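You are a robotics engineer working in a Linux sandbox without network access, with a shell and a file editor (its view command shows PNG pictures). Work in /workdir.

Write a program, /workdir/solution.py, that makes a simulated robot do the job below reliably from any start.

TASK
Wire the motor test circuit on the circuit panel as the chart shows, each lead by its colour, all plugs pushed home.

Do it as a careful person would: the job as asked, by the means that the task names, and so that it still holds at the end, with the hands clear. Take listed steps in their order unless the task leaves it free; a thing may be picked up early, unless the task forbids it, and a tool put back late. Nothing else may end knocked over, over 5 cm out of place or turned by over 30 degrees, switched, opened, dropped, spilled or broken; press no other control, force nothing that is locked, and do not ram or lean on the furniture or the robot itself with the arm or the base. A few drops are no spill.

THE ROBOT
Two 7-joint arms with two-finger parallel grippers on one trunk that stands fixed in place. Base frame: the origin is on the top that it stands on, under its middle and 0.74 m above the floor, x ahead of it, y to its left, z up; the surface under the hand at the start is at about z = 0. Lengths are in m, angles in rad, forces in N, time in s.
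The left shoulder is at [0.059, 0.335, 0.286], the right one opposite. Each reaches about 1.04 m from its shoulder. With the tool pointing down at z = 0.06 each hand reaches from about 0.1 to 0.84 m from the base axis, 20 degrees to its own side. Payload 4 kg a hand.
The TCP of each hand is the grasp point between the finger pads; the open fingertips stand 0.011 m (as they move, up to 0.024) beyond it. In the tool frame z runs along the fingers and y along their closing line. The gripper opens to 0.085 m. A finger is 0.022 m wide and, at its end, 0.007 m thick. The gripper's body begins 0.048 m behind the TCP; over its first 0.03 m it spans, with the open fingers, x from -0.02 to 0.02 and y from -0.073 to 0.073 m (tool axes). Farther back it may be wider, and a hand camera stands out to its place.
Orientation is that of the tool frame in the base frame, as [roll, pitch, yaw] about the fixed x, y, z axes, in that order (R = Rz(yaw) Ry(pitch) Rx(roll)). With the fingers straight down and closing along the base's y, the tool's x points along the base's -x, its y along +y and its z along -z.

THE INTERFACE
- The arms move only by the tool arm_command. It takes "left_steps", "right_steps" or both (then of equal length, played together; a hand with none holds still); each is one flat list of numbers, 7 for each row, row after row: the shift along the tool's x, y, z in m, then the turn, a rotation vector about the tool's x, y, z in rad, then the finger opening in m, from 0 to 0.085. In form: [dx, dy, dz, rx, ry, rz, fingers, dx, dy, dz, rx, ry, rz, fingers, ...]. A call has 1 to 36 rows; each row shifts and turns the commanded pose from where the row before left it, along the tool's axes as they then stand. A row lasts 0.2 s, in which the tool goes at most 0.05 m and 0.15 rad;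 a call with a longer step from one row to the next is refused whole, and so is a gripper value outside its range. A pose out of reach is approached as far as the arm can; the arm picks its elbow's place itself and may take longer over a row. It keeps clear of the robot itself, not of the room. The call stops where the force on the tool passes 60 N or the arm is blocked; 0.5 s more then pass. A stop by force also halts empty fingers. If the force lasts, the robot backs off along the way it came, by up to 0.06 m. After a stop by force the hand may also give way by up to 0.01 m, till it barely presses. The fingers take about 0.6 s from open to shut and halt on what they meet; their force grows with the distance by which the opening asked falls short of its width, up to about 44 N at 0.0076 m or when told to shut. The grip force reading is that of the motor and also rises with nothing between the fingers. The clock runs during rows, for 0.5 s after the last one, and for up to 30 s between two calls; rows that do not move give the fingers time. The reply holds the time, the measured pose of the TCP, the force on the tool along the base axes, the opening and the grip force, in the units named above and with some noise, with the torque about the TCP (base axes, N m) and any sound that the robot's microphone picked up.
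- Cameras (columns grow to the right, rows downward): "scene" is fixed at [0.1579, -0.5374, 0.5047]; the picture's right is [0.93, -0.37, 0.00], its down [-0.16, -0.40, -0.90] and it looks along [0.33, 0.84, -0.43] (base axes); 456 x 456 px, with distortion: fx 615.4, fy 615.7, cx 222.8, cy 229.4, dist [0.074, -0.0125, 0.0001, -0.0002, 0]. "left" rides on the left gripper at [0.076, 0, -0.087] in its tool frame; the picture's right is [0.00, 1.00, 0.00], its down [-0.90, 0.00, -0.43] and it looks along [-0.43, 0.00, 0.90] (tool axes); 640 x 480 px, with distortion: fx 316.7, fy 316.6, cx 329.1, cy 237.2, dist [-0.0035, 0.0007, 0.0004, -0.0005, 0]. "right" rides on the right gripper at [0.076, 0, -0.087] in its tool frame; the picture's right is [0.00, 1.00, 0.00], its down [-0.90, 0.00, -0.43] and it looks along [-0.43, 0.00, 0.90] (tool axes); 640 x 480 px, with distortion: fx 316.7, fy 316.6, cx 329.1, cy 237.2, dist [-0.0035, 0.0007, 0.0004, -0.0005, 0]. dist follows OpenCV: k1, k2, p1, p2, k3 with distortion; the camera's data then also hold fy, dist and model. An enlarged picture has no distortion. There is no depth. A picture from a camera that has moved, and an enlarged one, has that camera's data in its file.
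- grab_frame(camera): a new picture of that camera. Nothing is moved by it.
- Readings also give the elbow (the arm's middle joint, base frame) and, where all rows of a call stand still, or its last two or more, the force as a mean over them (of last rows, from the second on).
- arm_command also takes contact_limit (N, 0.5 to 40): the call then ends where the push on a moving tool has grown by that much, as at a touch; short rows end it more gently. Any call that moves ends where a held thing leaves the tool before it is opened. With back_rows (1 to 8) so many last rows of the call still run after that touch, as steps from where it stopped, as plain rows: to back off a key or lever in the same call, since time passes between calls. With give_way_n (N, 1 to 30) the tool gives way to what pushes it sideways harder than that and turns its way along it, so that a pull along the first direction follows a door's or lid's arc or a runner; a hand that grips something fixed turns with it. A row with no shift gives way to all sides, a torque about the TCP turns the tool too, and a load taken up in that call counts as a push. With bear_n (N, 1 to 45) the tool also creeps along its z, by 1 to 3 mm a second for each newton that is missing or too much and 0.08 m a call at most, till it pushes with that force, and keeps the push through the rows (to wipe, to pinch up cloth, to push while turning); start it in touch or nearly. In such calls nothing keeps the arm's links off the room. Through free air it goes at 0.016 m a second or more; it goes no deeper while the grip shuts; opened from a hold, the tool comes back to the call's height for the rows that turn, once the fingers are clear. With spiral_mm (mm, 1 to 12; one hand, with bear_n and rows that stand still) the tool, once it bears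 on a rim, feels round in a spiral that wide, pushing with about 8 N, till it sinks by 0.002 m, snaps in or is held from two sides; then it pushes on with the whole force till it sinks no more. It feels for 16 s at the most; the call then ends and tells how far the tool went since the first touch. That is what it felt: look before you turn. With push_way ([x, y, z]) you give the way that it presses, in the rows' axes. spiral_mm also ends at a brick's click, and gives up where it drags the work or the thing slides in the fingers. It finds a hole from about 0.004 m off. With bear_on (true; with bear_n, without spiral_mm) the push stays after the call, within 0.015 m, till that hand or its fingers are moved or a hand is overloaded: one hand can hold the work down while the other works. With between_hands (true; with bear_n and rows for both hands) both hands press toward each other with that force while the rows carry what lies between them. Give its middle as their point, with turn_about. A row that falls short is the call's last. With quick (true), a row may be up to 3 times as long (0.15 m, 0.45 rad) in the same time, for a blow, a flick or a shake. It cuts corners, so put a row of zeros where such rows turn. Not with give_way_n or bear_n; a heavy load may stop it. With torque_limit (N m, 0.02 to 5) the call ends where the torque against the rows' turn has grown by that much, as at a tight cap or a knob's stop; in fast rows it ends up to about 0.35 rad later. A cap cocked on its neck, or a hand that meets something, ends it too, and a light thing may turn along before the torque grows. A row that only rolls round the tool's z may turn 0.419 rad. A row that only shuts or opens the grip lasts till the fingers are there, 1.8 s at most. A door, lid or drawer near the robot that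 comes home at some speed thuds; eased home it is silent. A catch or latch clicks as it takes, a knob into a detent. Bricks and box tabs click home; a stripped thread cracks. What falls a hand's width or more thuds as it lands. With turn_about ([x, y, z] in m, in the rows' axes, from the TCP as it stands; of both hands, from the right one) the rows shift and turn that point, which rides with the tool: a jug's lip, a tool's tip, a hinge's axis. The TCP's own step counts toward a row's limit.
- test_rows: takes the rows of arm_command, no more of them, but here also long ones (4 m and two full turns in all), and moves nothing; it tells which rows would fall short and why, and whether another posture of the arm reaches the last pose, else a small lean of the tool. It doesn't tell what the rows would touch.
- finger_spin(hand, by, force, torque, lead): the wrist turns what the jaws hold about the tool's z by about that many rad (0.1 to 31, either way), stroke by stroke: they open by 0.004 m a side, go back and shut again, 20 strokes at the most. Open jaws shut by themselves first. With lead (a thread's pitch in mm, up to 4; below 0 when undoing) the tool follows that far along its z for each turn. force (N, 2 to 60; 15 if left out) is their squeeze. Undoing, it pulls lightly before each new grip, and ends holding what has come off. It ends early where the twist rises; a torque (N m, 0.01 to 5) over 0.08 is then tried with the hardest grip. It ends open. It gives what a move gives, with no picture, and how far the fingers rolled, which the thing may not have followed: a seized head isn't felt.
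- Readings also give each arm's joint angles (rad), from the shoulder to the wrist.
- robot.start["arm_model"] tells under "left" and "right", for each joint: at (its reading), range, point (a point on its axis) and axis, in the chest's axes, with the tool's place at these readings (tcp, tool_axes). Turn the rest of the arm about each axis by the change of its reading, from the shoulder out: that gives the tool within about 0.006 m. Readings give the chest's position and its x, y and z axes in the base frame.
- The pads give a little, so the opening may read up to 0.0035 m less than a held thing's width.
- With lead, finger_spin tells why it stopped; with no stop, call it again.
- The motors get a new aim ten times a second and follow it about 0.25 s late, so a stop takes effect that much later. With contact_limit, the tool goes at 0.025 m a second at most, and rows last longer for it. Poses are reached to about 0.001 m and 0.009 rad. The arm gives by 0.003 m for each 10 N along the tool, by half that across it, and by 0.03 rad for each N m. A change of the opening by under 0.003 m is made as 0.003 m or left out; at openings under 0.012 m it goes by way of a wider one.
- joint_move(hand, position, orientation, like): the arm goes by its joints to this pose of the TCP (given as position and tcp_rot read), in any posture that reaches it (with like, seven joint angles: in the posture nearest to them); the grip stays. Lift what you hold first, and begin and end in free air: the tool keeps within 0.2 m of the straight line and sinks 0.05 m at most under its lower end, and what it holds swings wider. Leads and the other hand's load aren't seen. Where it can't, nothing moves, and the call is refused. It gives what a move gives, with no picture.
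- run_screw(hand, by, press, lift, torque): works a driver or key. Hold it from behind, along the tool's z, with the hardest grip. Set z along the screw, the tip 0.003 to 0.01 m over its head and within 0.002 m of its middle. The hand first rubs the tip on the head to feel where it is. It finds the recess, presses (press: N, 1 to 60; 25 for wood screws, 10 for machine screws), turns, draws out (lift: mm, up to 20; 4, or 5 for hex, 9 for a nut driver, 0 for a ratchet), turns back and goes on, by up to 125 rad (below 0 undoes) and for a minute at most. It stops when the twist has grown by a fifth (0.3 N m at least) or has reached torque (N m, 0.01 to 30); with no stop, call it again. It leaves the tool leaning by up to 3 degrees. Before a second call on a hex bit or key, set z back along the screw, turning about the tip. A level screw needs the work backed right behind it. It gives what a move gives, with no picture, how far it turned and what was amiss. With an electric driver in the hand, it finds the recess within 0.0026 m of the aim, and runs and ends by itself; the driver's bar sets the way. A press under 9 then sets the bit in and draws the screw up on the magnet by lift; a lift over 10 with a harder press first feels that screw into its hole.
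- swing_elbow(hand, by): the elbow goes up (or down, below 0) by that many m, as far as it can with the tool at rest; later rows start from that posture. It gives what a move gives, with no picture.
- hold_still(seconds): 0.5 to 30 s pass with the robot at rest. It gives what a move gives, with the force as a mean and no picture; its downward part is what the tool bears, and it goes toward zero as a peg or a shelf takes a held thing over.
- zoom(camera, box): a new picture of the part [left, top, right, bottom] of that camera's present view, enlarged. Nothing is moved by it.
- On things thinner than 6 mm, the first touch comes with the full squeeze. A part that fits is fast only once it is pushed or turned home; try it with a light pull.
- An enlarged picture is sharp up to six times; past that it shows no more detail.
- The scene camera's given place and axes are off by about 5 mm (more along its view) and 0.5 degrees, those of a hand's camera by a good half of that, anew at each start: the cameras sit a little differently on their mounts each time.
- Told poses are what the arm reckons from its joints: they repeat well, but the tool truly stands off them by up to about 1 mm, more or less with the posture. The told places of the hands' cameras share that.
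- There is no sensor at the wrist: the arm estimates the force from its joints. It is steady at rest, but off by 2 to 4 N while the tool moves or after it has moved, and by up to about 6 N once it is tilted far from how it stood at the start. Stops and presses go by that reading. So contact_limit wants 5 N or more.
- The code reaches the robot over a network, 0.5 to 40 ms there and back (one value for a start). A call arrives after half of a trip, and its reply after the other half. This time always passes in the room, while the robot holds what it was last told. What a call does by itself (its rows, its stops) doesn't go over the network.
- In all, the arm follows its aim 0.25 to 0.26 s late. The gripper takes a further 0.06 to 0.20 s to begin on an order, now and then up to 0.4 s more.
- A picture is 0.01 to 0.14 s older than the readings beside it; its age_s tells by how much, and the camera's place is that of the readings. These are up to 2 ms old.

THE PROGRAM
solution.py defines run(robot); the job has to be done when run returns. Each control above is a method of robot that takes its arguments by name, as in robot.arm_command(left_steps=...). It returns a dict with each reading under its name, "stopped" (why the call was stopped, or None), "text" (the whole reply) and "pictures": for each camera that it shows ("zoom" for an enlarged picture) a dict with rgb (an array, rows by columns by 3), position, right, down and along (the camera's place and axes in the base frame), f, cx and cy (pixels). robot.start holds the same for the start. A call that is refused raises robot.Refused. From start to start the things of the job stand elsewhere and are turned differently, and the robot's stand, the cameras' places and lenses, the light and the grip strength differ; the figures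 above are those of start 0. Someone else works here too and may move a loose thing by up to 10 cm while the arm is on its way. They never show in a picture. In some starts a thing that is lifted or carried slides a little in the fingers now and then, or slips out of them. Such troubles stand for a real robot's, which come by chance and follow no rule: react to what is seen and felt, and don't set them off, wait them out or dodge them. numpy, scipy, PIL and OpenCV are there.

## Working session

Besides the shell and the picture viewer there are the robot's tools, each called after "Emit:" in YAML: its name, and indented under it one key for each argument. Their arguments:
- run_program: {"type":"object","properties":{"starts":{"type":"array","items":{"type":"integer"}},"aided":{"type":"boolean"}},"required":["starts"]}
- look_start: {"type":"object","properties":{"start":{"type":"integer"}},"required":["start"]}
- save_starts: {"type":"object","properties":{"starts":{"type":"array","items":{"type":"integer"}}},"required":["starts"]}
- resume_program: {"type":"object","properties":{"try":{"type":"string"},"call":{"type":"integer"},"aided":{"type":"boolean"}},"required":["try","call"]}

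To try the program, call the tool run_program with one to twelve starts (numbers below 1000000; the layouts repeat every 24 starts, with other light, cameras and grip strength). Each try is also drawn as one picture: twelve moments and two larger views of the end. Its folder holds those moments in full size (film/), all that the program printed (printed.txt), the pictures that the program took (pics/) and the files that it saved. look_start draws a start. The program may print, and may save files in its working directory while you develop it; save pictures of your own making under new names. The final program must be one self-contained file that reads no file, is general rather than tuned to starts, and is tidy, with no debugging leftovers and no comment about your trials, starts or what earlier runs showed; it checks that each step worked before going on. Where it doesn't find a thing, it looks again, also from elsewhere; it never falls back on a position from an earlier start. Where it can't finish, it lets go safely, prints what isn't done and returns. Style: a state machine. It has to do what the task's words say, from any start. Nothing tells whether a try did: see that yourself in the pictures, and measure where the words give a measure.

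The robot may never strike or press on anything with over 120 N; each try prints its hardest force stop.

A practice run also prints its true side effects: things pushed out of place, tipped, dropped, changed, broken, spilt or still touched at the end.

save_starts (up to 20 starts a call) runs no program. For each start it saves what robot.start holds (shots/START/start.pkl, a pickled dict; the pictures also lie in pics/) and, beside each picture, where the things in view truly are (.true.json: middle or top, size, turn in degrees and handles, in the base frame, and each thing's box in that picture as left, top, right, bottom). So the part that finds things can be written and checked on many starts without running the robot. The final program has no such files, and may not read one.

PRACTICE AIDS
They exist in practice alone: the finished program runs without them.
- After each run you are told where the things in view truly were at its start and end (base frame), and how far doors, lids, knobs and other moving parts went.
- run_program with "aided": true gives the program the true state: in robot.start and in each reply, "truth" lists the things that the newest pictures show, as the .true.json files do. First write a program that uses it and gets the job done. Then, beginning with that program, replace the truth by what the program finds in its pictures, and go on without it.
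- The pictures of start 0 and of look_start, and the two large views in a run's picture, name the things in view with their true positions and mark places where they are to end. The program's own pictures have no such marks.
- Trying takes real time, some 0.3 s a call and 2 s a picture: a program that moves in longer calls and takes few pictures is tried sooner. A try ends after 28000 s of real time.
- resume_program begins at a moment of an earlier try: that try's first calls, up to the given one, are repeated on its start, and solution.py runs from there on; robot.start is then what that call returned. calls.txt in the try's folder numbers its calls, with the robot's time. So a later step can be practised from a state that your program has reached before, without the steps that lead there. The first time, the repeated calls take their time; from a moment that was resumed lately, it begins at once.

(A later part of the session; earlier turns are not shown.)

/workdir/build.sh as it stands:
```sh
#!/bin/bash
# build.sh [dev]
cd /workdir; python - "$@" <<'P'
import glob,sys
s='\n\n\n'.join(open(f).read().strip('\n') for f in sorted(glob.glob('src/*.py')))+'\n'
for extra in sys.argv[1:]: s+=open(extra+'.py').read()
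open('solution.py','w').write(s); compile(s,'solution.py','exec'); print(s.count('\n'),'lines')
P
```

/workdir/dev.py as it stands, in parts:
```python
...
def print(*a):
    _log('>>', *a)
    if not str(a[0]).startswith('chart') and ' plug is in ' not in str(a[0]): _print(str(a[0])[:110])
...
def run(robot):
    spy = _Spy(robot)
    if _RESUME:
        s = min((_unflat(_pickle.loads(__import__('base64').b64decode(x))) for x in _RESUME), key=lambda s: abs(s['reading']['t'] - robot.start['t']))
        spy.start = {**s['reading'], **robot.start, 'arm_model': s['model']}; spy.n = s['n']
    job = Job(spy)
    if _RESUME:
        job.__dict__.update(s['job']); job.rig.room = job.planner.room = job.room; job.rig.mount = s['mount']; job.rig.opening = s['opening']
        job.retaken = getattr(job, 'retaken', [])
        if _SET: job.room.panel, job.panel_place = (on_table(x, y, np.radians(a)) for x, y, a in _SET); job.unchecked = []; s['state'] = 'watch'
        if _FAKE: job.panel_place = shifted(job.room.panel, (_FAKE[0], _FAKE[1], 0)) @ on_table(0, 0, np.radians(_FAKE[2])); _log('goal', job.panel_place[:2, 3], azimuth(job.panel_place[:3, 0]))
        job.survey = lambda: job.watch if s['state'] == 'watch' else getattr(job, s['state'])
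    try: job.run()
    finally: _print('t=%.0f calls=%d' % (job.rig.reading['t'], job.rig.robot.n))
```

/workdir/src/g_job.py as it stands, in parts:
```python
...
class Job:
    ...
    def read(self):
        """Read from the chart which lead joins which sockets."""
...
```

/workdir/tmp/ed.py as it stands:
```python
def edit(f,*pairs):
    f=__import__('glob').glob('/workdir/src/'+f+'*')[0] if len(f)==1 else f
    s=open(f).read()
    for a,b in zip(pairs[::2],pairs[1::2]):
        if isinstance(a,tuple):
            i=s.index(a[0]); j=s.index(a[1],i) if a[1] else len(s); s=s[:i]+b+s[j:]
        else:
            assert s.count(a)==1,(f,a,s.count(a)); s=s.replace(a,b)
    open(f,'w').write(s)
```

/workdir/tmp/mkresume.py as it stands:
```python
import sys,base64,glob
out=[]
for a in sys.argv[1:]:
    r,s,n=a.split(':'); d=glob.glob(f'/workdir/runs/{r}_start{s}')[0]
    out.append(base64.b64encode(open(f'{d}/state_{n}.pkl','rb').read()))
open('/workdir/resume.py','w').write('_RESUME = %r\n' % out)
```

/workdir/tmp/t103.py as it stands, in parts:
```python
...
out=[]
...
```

```bash
cd /workdir; cat > tmp/l2.sh <<'E'
#!/bin/bash
cat /workdir/runs/${1%%:*}_start${1##*:}/log.txt | sed 's/arm_command: //' | grep -v "stands\|make room\|^   part" | awk '/^[A-Z_]+ #/{printf "\n%s", $0; next}{printf " |%s", $0}' | sed 's/  */ /g' | cut -c1-${W:-500}; echo
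E
chmod +x tmp/l2.sh; tmp/l2.sh 050:328; ls -t runs | head -3; python tmp/mkresume.py 040:180:476; echo "_SET = ((0.362, 0.287, -116), (0.292, 0.161, -71))" >> resume.py; ./build.sh dev resume
```

```text
WATCH #650 t=1247 | green MOTOR - [0.337 0.474 0.006] az 164 el 0 m 0.54 ('left', 1, 0, 0, 0, 0.007) True {'g': 1}
PUT_BACK #650 t=1247 | #655 stopped in row 12 (left hand): the force on the tool changed [] | panel [340.8 233.3] -92.0
PUT_BACK #659 t=1270 | #663 stopped in row 11 (left hand): the force on the tool changed [] | panel [331.6 211.1] -94.0
PUT_BACK #668 t=1286 | #672 stopped in row 17 (left hand): the force on the tool changed [] | panel [311.4 163.7] -91.5
PUT_BACK #677 t=1304 | panel [262.1 168.5] -77.5
WATCH #687 t=1330 | green MOTOR - [0.337 0.474 0.006] az 164 el 0 m 0.54 ('left', 1, 0, 0, 0, 0.007) True {'g': 1}
INSPECT #687 t=1330 | panel [263.3 172.2] -77.0 | rim 0.3 | rim 0.3 | rim 0.5 | rim 0.4 | rim - | rim 0.5 | rim -0.2 | rim 0.2 | panel [264.7 166.9] -77.6 | rim - | rim -0.2 | rim - | rim - | rim - | rim 0.4 | rim - | rim -0.1 | panel [262.3 173.6] -77.0 | panel [261.3 165. ] -77.4 | rim - | panel [265.1 169.7] -77.1 | rim 0.0
WATCH #725 t=1391 | green MOTOR - [0.337 0.474 0.006] az 164 el 0 m 0.54 ('left', 1, 0, 0, 0, 0.007) True {'g': 1} |>> done: all plugs are home

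050_start328
049_start231
048_start328
2884 lines
```

Emit:
resume_program:
  try: "runs/048_start324"
  call: 654
  aided: true

```text
start 324: the program ran to its end; ended at 1297 s after 70 calls; force stops 0; side effects: none; picture: runs/051_start324/film.png
truly, at the start (base frame, m): red patch lead middle [0.402, 0.628, 0.002]; red plug middle [0.299, 0.589, 0.006], turned -60.0 degrees; red plug middle [0.315, 0.559, 0.006], turned -60.0 degrees; yellow patch lead middle [0.374, 0.531, 0.002]; yellow plug middle [0.265, 0.513, 0.006], turned -72.0 degrees; yellow plug middle [0.275, 0.481, 0.006], turned -72.0 degrees; blue patch lead middle [0.391, 0.34, 0.002]; blue plug middle [0.29, 0.384, 0.006], turned -105.0 degrees; blue plug middle [0.281, 0.351, 0.006], turned -105.0 degrees; green patch lead middle [0.599, 0.312, 0.002]; green plug middle [0.49, 0.334, 0.006], turned -93.0 degrees; green plug middle [0.489, 0.3, 0.006], turned -93.0 degrees; circuit panel middle [0.292, 0.161, 0.028], turned -71.0 degrees; wiring chart middle [0.598, 0.003, 0.133], turned -91.0 degrees
truly, at the end (base frame, m): red patch lead middle [0.337, 0.235, 0.125]; red plug middle [0.318, 0.161, 0.05], turned -77.0 degrees; red plug middle [0.282, 0.275, 0.05], turned -8.0 degrees; yellow patch lead middle [0.248, 0.134, 0.069]; yellow plug middle [0.22, 0.165, 0.05], turned -142.0 degrees; yellow plug middle [0.308, 0.193, 0.05], turned -108.0 degrees; blue patch lead middle [0.279, 0.154, 0.067]; blue plug middle [0.246, 0.083, 0.05], turned -151.0 degrees; blue plug middle [0.231, 0.133, 0.05], turned 70.0 degrees; green patch lead middle [0.274, 0.164, 0.078]; green plug middle [0.292, 0.243, 0.05], turned -145.0 degrees; green plug middle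 [0.257, 0.051, 0.05], turned -47.0 degrees; circuit panel middle [0.284, 0.168, 0.028], turned -72.0 degrees; teal t-shirt middle [0.332, -0.457, 0.044], its own corners (two of the hem, then the upper outer ends) [[0.324, -0.363, 0.004], [0.352, -0.468, 0.002], [0.204, -0.376, 0.012], [0.392, -0.388, 0.001]], the middle of its top edge [0.3, -0.568, 0.004], 12% lying open; wiring chart middle [0.598, 0.003, 0.133], turned -91.0 degrees
done: all plugs are home
t=1297 calls=546
```

```bash
cd /workdir; for d in runs/03[1248]_* runs/04[056]_*; do [ -f $d/log.txt ] && awk -v d=$(basename $d) '/^[A-Z_]+ #/{st=$1 $2} /plug is in/{last=$2 " " $6 $7} /heard.*pop/{print d, st, $1, "after", last}' $d/log.txt; done; echo; ls -d runs/03[1248]_* runs/04[056]_* | wc -l; cat > tmp/drag.py <<'E'
import glob,re,sys,numpy as np
for d in sorted(sum((glob.glob(f'/workdir/runs/{r}_start*') for r in sys.argv[1:]),[])):
    last=None; st=[]; out=[]; done=''
    for l in open(d+'/log.txt'):
        if re.match(r'[A-Z_]+ #',l): st.append(l.split()[0][:4]+l.split()[1])
        if 'plug is in' in l: done=l.split()[1][0]+':'+''.join(l.split()[5:])
        m=re.match(r'   panel \[\s*([-\d.]+)\s+([-\d.]+)\s*\] ([-\d.]+)',l)
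        if m:
            p=np.array([float(x) for x in m.groups()])
            if last is not None and (np.hypot(*(p-last)[:2])>12 or abs(p-last)[2]>6): out.append('%.0fmm/%.0f %s after %s'%(np.hypot(*(p-last)[:2]),(p-last)[2],'-'.join(st[-4:]),done))
            last=p; st=st[-1:]
    if out: print(d.split('/')[-1],'(%d)'%(int(d.split('start')[1])%24),' | '.join(out))
E
python tmp/drag.py 034 038 040 045 046
```

```text
031_start45 UNPLUG#114 #120 after blue METER-
031_start45 INSERT#411 #426 after red SWITCH2
031_start58 UNPLUG#922 #929 after green BATTERY-
031_start58 UNPLUG#1228 #1235 after green BATTERY-
031_start58 UNPLUG#1320 #1327 after green BATTERY-
031_start59 INSERT#194 #207 after yellow METER+
032_start34 INSERT#272 #282 after red BATTERY+
032_start34 INSERT#361 #373 after green BATTERY-
032_start41 INSERT#366 #379 after green BATTERY-
032_start76 INSERT#377 #387 after green BATTERY-
032_start82 INSERT#47 #60 after 
032_start95 INSERT#133 #143 after blue MOTOR+
038_start148 INSERT#388 #402 after red SWITCH2
038_start149 INSERT#322 #334 after red SWITCH2
038_start155 LET_STAND#149 #151 after red BATTERY+
038_start156 UNPLUG#105 #111 after blue METER-
038_start156 UNPLUG#628 #634 after blue METER-
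038_start158 UNPLUG#399 #406 after green BATTERY-
040_start172 UNPLUG#472 #480 after blue METER-
040_start172 UNPLUG#665 #673 after blue METER-
040_start180 UNPLUG#107 #112 after blue METER-
045_start208 LET_STAND#109 #111 after blue MOTOR+
045_start208 UNPLUG#559 #565 after green BATTERY-
046_start227 UNPLUG#419 #426 after green BATTERY-
046_start255 UNPLUG#177 #184 after yellow SWITCH1

76
034_start135 (15) 24mm/10 APPR#45-PICK#47-HAND#51-RECO#51 after 
038_start158 (14) 32mm/-10 PICK#357-HAND#361-RECO#363-WATC#365 after g:BATTERY-
038_start159 (15) 28mm/12 APPR#32-PICK#35-HAND#39-RECO#63 after 
040_start183 (15) 22mm/9 APPR#30-PICK#32-HAND#36-RECO#43 after 
046_start231 (15) 18mm/7 APPR#29-PICK#32-HAND#36-RECO#53 after 
046_start255 (15) 26mm/10 APPR#27-PICK#30-HAND#34-RECO#40 after 
```

```bash
cd /workdir; for r in 045_start205 034_start127 040_start178 040_start169; do echo $r $(grep -E "^INSPECT" runs/$r/log.txt | tail -n 1); done; n() { grep -E "^INSPECT" runs/$1/log.txt | tail -n 1 | sed 's/.*#\([0-9]*\).*/\1/'; }; python tmp/mkresume.py 045:205:$(n 045_start205) 034:127:$(n 034_start127) 040:178:$(n 040_start178) 040:169:$(n 040_start169); python - <<'E'
exec(open('/workdir/tmp/ed.py').read())
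edit('dev.py',"        if _SET:","        if job.seated and job.panel_place is None: job.panel_place = job.room.panel\n        if _SET:")
E
./build.sh dev resume
```

```text
045_start205 INSPECT #457 t=772
034_start127 INSPECT #360 t=648
040_start178 INSPECT #438 t=871
040_start169 INSPECT #474 t=964
2884 lines
```

Emit:
resume_program:
  try: "runs/045_start205"
  call: 457
  aided: true

```text
start 205: the program ran to its end; ended at 897 s after 87 calls; force stops 0; side effects: none; picture: runs/052_start205/film.png
truly, at the start (base frame, m): red patch lead middle [0.443, 0.606, 0.002]; red plug middle [0.344, 0.656, 0.006], turned -108.0 degrees; red plug middle [0.333, 0.624, 0.006], turned -108.0 degrees; yellow patch lead middle [0.364, 0.496, 0.002]; yellow plug middle [0.257, 0.508, 0.006], turned -86.0 degrees; yellow plug middle [0.259, 0.474, 0.006], turned -86.0 degrees; blue patch lead middle [0.551, 0.508, 0.002]; blue plug middle [0.442, 0.49, 0.006], turned -72.0 degrees; blue plug middle [0.453, 0.458, 0.006], turned -72.0 degrees; green patch lead middle [0.443, 0.428, 0.002]; green plug middle [0.335, 0.455, 0.006], turned -93.0 degrees; green plug middle [0.333, 0.422, 0.006], turned -93.0 degrees; wiring chart middle [0.55, 0.11, 0.133], turned -93.0 degrees; circuit panel middle [0.277, 0.194, 0.028], turned -70.0 degrees
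truly, at the end (base frame, m): red patch lead middle [0.334, 0.248, 0.062]; red plug middle [0.312, 0.189, 0.05], turned 20.0 degrees; red plug middle [0.271, 0.301, 0.05], turned -53.0 degrees; yellow patch lead middle [0.276, 0.242, 0.071]; yellow plug middle [0.214, 0.189, 0.05], turned 85.0 degrees; yellow plug middle [0.3, 0.221, 0.05], turned -57.0 degrees; blue patch lead middle [0.203, 0.103, 0.053]; blue plug middle [0.225, 0.157, 0.05], turned 68.0 degrees; blue plug middle [0.243, 0.108, 0.05], turned -85.0 degrees; green patch lead middle [0.275, 0.196, 0.075]; green plug middle [0.254, 0.076, 0.05], turned -91.0 degrees; green plug middle [0.283, 0.269, 0.05], turned 6.0 degrees; circuit panel middle [0.277, 0.194, 0.028], turned -70.0 degrees; wiring chart middle [0.55, 0.11, 0.133], turned -93.0 degrees
done: all plugs are home
t=897 calls=544
```

Emit:
resume_program:
  try: "runs/034_start127"
  call: 360
  aided: true

```text
start 127: the program ran to its end; ended at 782 s after 101 calls; force stops 0; side effects: none; picture: runs/053_start127/film.png
truly, at the start (base frame, m): red patch lead middle [0.362, 0.492, 0.005]; red plug middle [0.252, 0.489, 0.006], turned -79.0 degrees; red plug middle [0.259, 0.456, 0.006], turned -79.0 degrees; yellow patch lead middle [0.5, 0.539, 0.002]; yellow plug middle [0.391, 0.523, 0.006], turned -72.0 degrees; yellow plug middle [0.401, 0.49, 0.006], turned -72.0 degrees; blue patch lead middle [0.609, 0.419, 0.002]; blue plug middle [0.501, 0.442, 0.006], turned -93.0 degrees; blue plug middle [0.499, 0.408, 0.006], turned -93.0 degrees; green patch lead middle [0.36, 0.382, 0.002]; green plug middle [0.249, 0.389, 0.006], turned -85.0 degrees; green plug middle [0.252, 0.355, 0.006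], turned -85.0 degrees; wiring chart middle [0.59, 0.02, 0.133], turned -83.0 degrees; circuit panel middle [0.311, 0.161, 0.028], turned -78.0 degrees
truly, at the end (base frame, m): red patch lead middle [0.337, 0.193, 0.064]; red plug middle [0.345, 0.151, 0.05], turned -15.0 degrees; red plug middle [0.32, 0.268, 0.05], turned -65.0 degrees; yellow patch lead middle [0.298, 0.213, 0.073]; yellow plug middle [0.248, 0.165, 0.05], turned 36.0 degrees; yellow plug middle [0.338, 0.184, 0.05], turned 26.0 degrees; blue patch lead middle [0.28, 0.104, 0.068]; blue plug middle [0.255, 0.131, 0.05], turned 56.0 degrees; blue plug middle [0.265, 0.081, 0.05], turned -75.0 degrees; green patch lead middle [0.297, 0.133, 0.077]; green plug middle [0.272, 0.047, 0.05], turned -104.0 degrees; green plug middle [0.327, 0.235, 0.05], turned -64.0 degrees; circuit panel middle [0.311, 0.161, 0.028], turned -78.0 degrees; teal t-shirt middle [0.332, -0.457, 0.044], its own corners (two of the hem, then the upper outer ends) [[0.324, -0.363, 0.004], [0.352, -0.468, 0.002], [0.204, -0.376, 0.012], [0.392, -0.388, 0.001]], the middle of its top edge [0.3, -0.568, 0.004], 12% lying open; wiring chart middle [0.59, 0.02, 0.133], turned -83.0 degrees
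done: all plugs are home
t=782 calls=461
```

Emit:
resume_program:
  try: "runs/040_start178"
  call: 438
  aided: true

```text
start 178: the program ran to its end; ended at 1286 s after 221 calls; force stops 0; side effects: none; picture: runs/054_start178/film.png
truly, at the start (base frame, m): red patch lead middle [0.308, 0.304, 0.002]; red plug middle [0.207, 0.26, 0.006], turned -58.0 degrees; red plug middle [0.225, 0.231, 0.006], turned -58.0 degrees; yellow patch lead middle [0.532, 0.288, 0.002]; yellow plug middle [0.426, 0.258, 0.006], turned -66.0 degrees; yellow plug middle [0.44, 0.227, 0.006], turned -66.0 degrees; blue patch lead middle [0.399, 0.187, 0.002]; blue plug middle [0.307, 0.247, 0.006], turned -115.0 degrees; blue plug middle [0.293, 0.216, 0.006], turned -115.0 degrees; green patch lead middle [0.492, 0.083, 0.002]; green plug middle [0.396, 0.138, 0.006], turned -111.0 degrees; green plug middle [0.384, 0.106, 0.006], turned -111.0 degrees; wiring chart middle [0.549, -0.173, 0.133], turned -90.0 degrees; circuit panel middle [0.238, -0.117, 0.028], turned -91.0 degrees
truly, at the end (base frame, m): red patch lead middle [0.257, -0.096, 0.069]; red plug middle [0.266, -0.133, 0.05], turned -12.0 degrees; red plug middle [0.27, -0.013, 0.05], turned -82.0 degrees; yellow patch lead middle [0.192, -0.155, 0.073]; yellow plug middle [0.175, -0.096, 0.05], turned 24.0 degrees; yellow plug middle [0.267, -0.099, 0.05], turned -111.0 degrees; blue patch lead middle [0.191, -0.153, 0.071]; blue plug middle [0.173, -0.182, 0.05], turned 18.0 degrees; blue plug middle [0.174, -0.13, 0.05], turned 71.0 degrees; green patch lead middle [0.233, -0.139, 0.079]; green plug middle [0.172, -0.216, 0.053], turned 70.0 degrees; green plug middle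 [0.269, -0.047, 0.05], turned -80.0 degrees; circuit panel middle [0.236, -0.115, 0.028], turned -92.0 degrees
press: the left hand did not arrive (stopped in row 3 (left hand): the held thing left the tool; the commanded
done: all plugs are home
t=1286 calls=659
```

```bash
cd /workdir; for r in 052:205 053:127 054:178; do echo == $r; W=700 tmp/l2.sh $r | grep -v "^WATCH.*}$"; done
```

```text
== 052:205

INSPECT #457 t=772 | panel [276.9 195.1] -70.0 | rim - | rim 0.5 | rim 0.3 | rim 0.3 | rim 0.2 | rim 0.7 | rim - | rim 0.5 | panel [277.3 194.6] -70.0 | rim - | rim - | rim 0.6 | rim 0.1 | rim - | rim - | rim - | rim - | panel [276.9 194.7] -69.9 | rim - | rim 2.5 | panel [276.4 195.2] -70.1 | rim - | rim 2.5 | panel [277.5 194.4] -70.1 | rim - | panel [276.9 193.2] -70.0 | rim -
PRESS #499 t=835 | panel [277.1 194.7] -70.0 | rim - | rim - | down True -8.6 [0.05]
LET_STAND #510 t=862 |>> green plug is in BATTERY -
WATCH #514 t=868
INSPECT #514 t=868 | panel [277.3 194.9] -70.0 | rim - | rim 0.6 | rim 0.3 | rim 0.3 | rim 0.2 | rim 0.7 | rim - | rim 0.7 | panel [276.7 194.5] -70.0 | rim - | rim - | rim 0.6 | rim 0.1 | rim - | rim - | rim - | rim - | panel [276.9 195. ] -70.0 | rim 0.3 | rim 0.2
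WATCH #542 t=894 |>> done: all plugs are home

== 053:127

INSPECT #360 t=648 | panel [310.8 161.1] -77.8 | rim 0.3 | rim 3.1 | rim 0.4 | rim 0.3 | rim 0.6 | rim 0.4 | rim 0.3 | rim - | panel [311.2 160.9] -77.8 | rim - | rim - | rim 0.0 | rim 0.4 | rim - | rim 0.0 | rim 0.2 | panel [310.6 161.5] -77.8 | rim 3.7 | rim -0.2
PRESS #388 t=681 | panel [311.1 160.9] -77.8 | rim - | rim 1.9 | down False 0.5 [0.052] | #397 ['heard: pop']
INSERT #399 t=704 | wind 87 | panel [311. 160.5] -78.0 | held [ 2.7 33.9] ang 16 moved [-0.3 -2.1] 1 m 0.56 w 10.7 err [-0. -0.2 0.1] tilt 88/2 | probe -0.3 0.2 12.4 | feel True cam -168 | sleeve None #409 | #410 ['heard: snap'] | home True n3 [0.1 0.1 0.5] F [2.6 6.4 2.2] | rim - | rim - | down True 0.5 [0.05]
LET_STAND #415 t=725 |>> red plug is in SWITCH 2
WATCH #419 t=731
INSPECT #419 t=731 | panel [310.7 160.8] -77.9 | rim 0.4 | rim 0.3 | rim 0.2 | rim - | rim 0.5 | rim 0.3 | rim 0.4 | rim 0.6 | panel [310.7 160.3] -78.0 | rim - | rim - | rim 0.4 | rim - | rim 0.1 | rim 0.0 | rim - | panel [311.1 160.9] -78.0 | rim - | rim 0.0 | panel [311.1 160.1] -78.0 | rim - | panel [310.8 160.5] -77.9 | rim - | panel [311.2 160.6] -78.0 | rim -
WATCH #459 t=780 |>> done: all plugs are home

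== 054:178

INSPECT #438 t=871 | panel [ 238.4 -116.5] -90.8 | rim 0.1 | rim - | rim - | rim 0.5 | rim 0.0 | rim 0.4 | panel [ 237.9 -117. ] -90.9 | rim 0.0 | rim - | rim 0.6 | rim - | rim - | rim -0.1 | rim -0.3 | panel [ 238.2 -116.3] -90.8 | rim 0.6 | rim 3.4 | panel [ 238.2 -117. ] -90.8 | panel [ 238.1 -117.5] -90.8 | rim 5.7 | panel [ 238.1 -117.2] -90.8
PRESS #490 t=976 | panel [ 238.3 -116.8] -90.8 | rim - | rim - | down True -1.2 [0.052]
LET_STAND #498 t=989 |>> green plug is in MOTOR -
WATCH #502 t=995
INSPECT #502 t=995 | panel [ 237.7 -117. ] -90.8 | rim 0.4 | rim - | rim - | rim 0.6 | rim -0.4 | rim 0.4 | rim - | panel [ 238. -116.7] -90.9 | rim 0.0 | rim - | rim 0.5 | rim -0.1 | rim 0.2 | rim -0.1 | rim -0.1 | panel [ 237.7 -116.6] -90.7 | rim 0.5 | rim 3.5 | panel [ 238.4 -116.7] -90.8 | panel [ 237.8 -117.6] -90.9 | rim - | panel [ 238.4 -116.8] -90.8 | rim 1.9
PRESS #552 t=1085 | panel [ 238.4 -116.7] -90.8 | rim - | rim - | down True -1.7 [0.052]
LET_STAND #560 t=1103 |>> green plug is in MOTOR -
WATCH #564 t=1110
INSPECT #564 t=1110 | panel [ 237.7 -116.4] -90.8 | rim 0.2 | rim 0.1 | rim 0.7 | rim 0.0 | rim - | rim - | panel [ 238. -116.6] -90.8 | rim - | rim - | rim -0.2 | rim - | rim - | rim -0.1 | rim - | rim - | panel [ 237.6 -116.9] -90.8 | rim - | rim - | rim - | panel [ 238. -117.2] -90.9 | rim - | rim - | rim -0.4 | panel [ 238.5 -117.1] -90.9 | rim - | rim 2.2 | panel [ 238.2 -116.3] -90.8 | rim - | rim 2.1
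PRESS #619 t=1192 | panel [ 238.2 -117. ] -90.9 | rim 2.0 | rim - | down False -0.1 [0.052] | #628 stopped in row 3 (left hand): the held thing left the tool; [] |>> press: the left hand did not arrive (stopped in row 3 (left hand): the held thing left the tool; the commanded pose is now the measured one)
RECOVER #628 t=1212
WATCH #631 t=1216
INSPECT #631 t=1216 | panel [ 236. -115.] -92.0 | rim - | panel [ 236.3 -114.6] -91.9 | rim - | panel [ 235.8 -114.5] -91.9 | rim 3.8 | panel [ 236.1 -114.8] -91.9 | rim - | panel [ 236.7 -114.8] -92.0 | rim 0.5
WATCH #657 t=1283 |>> done: all plugs are home
```

```bash
cd /workdir; ls; wc -l src/*.py; cat build.sh
```

```text
build.sh
dev.py
exp1.py
exp2.py
exp3.py
exp4.py
exp5.py
exp6.py
exp7.py
exp8.py
exp9.py
expA.py
expB.py
expC.py
expD.py
expE.py
lib0.py
pics
resume.py
runs
shots
solution.py
src
start0
tmp
   191 src/a_geometry.py
   209 src/b_arm.py
   367 src/c_vision.py
   393 src/d_plugs.py
   413 src/e_rig.py
   314 src/f_plans.py
   836 src/g_job.py
  2723 total
#!/bin/bash
# build.sh [dev]
cd /workdir; python - "$@" <<'P'
import glob,sys
s='\n\n\n'.join(open(f).read().strip('\n') for f in sorted(glob.glob('src/*.py')))+'\n'
for extra in sys.argv[1:]: s+=open(extra+'.py').read()
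open('solution.py','w').write(s); compile(s,'solution.py','exec'); print(s.count('\n'),'lines')
P
```

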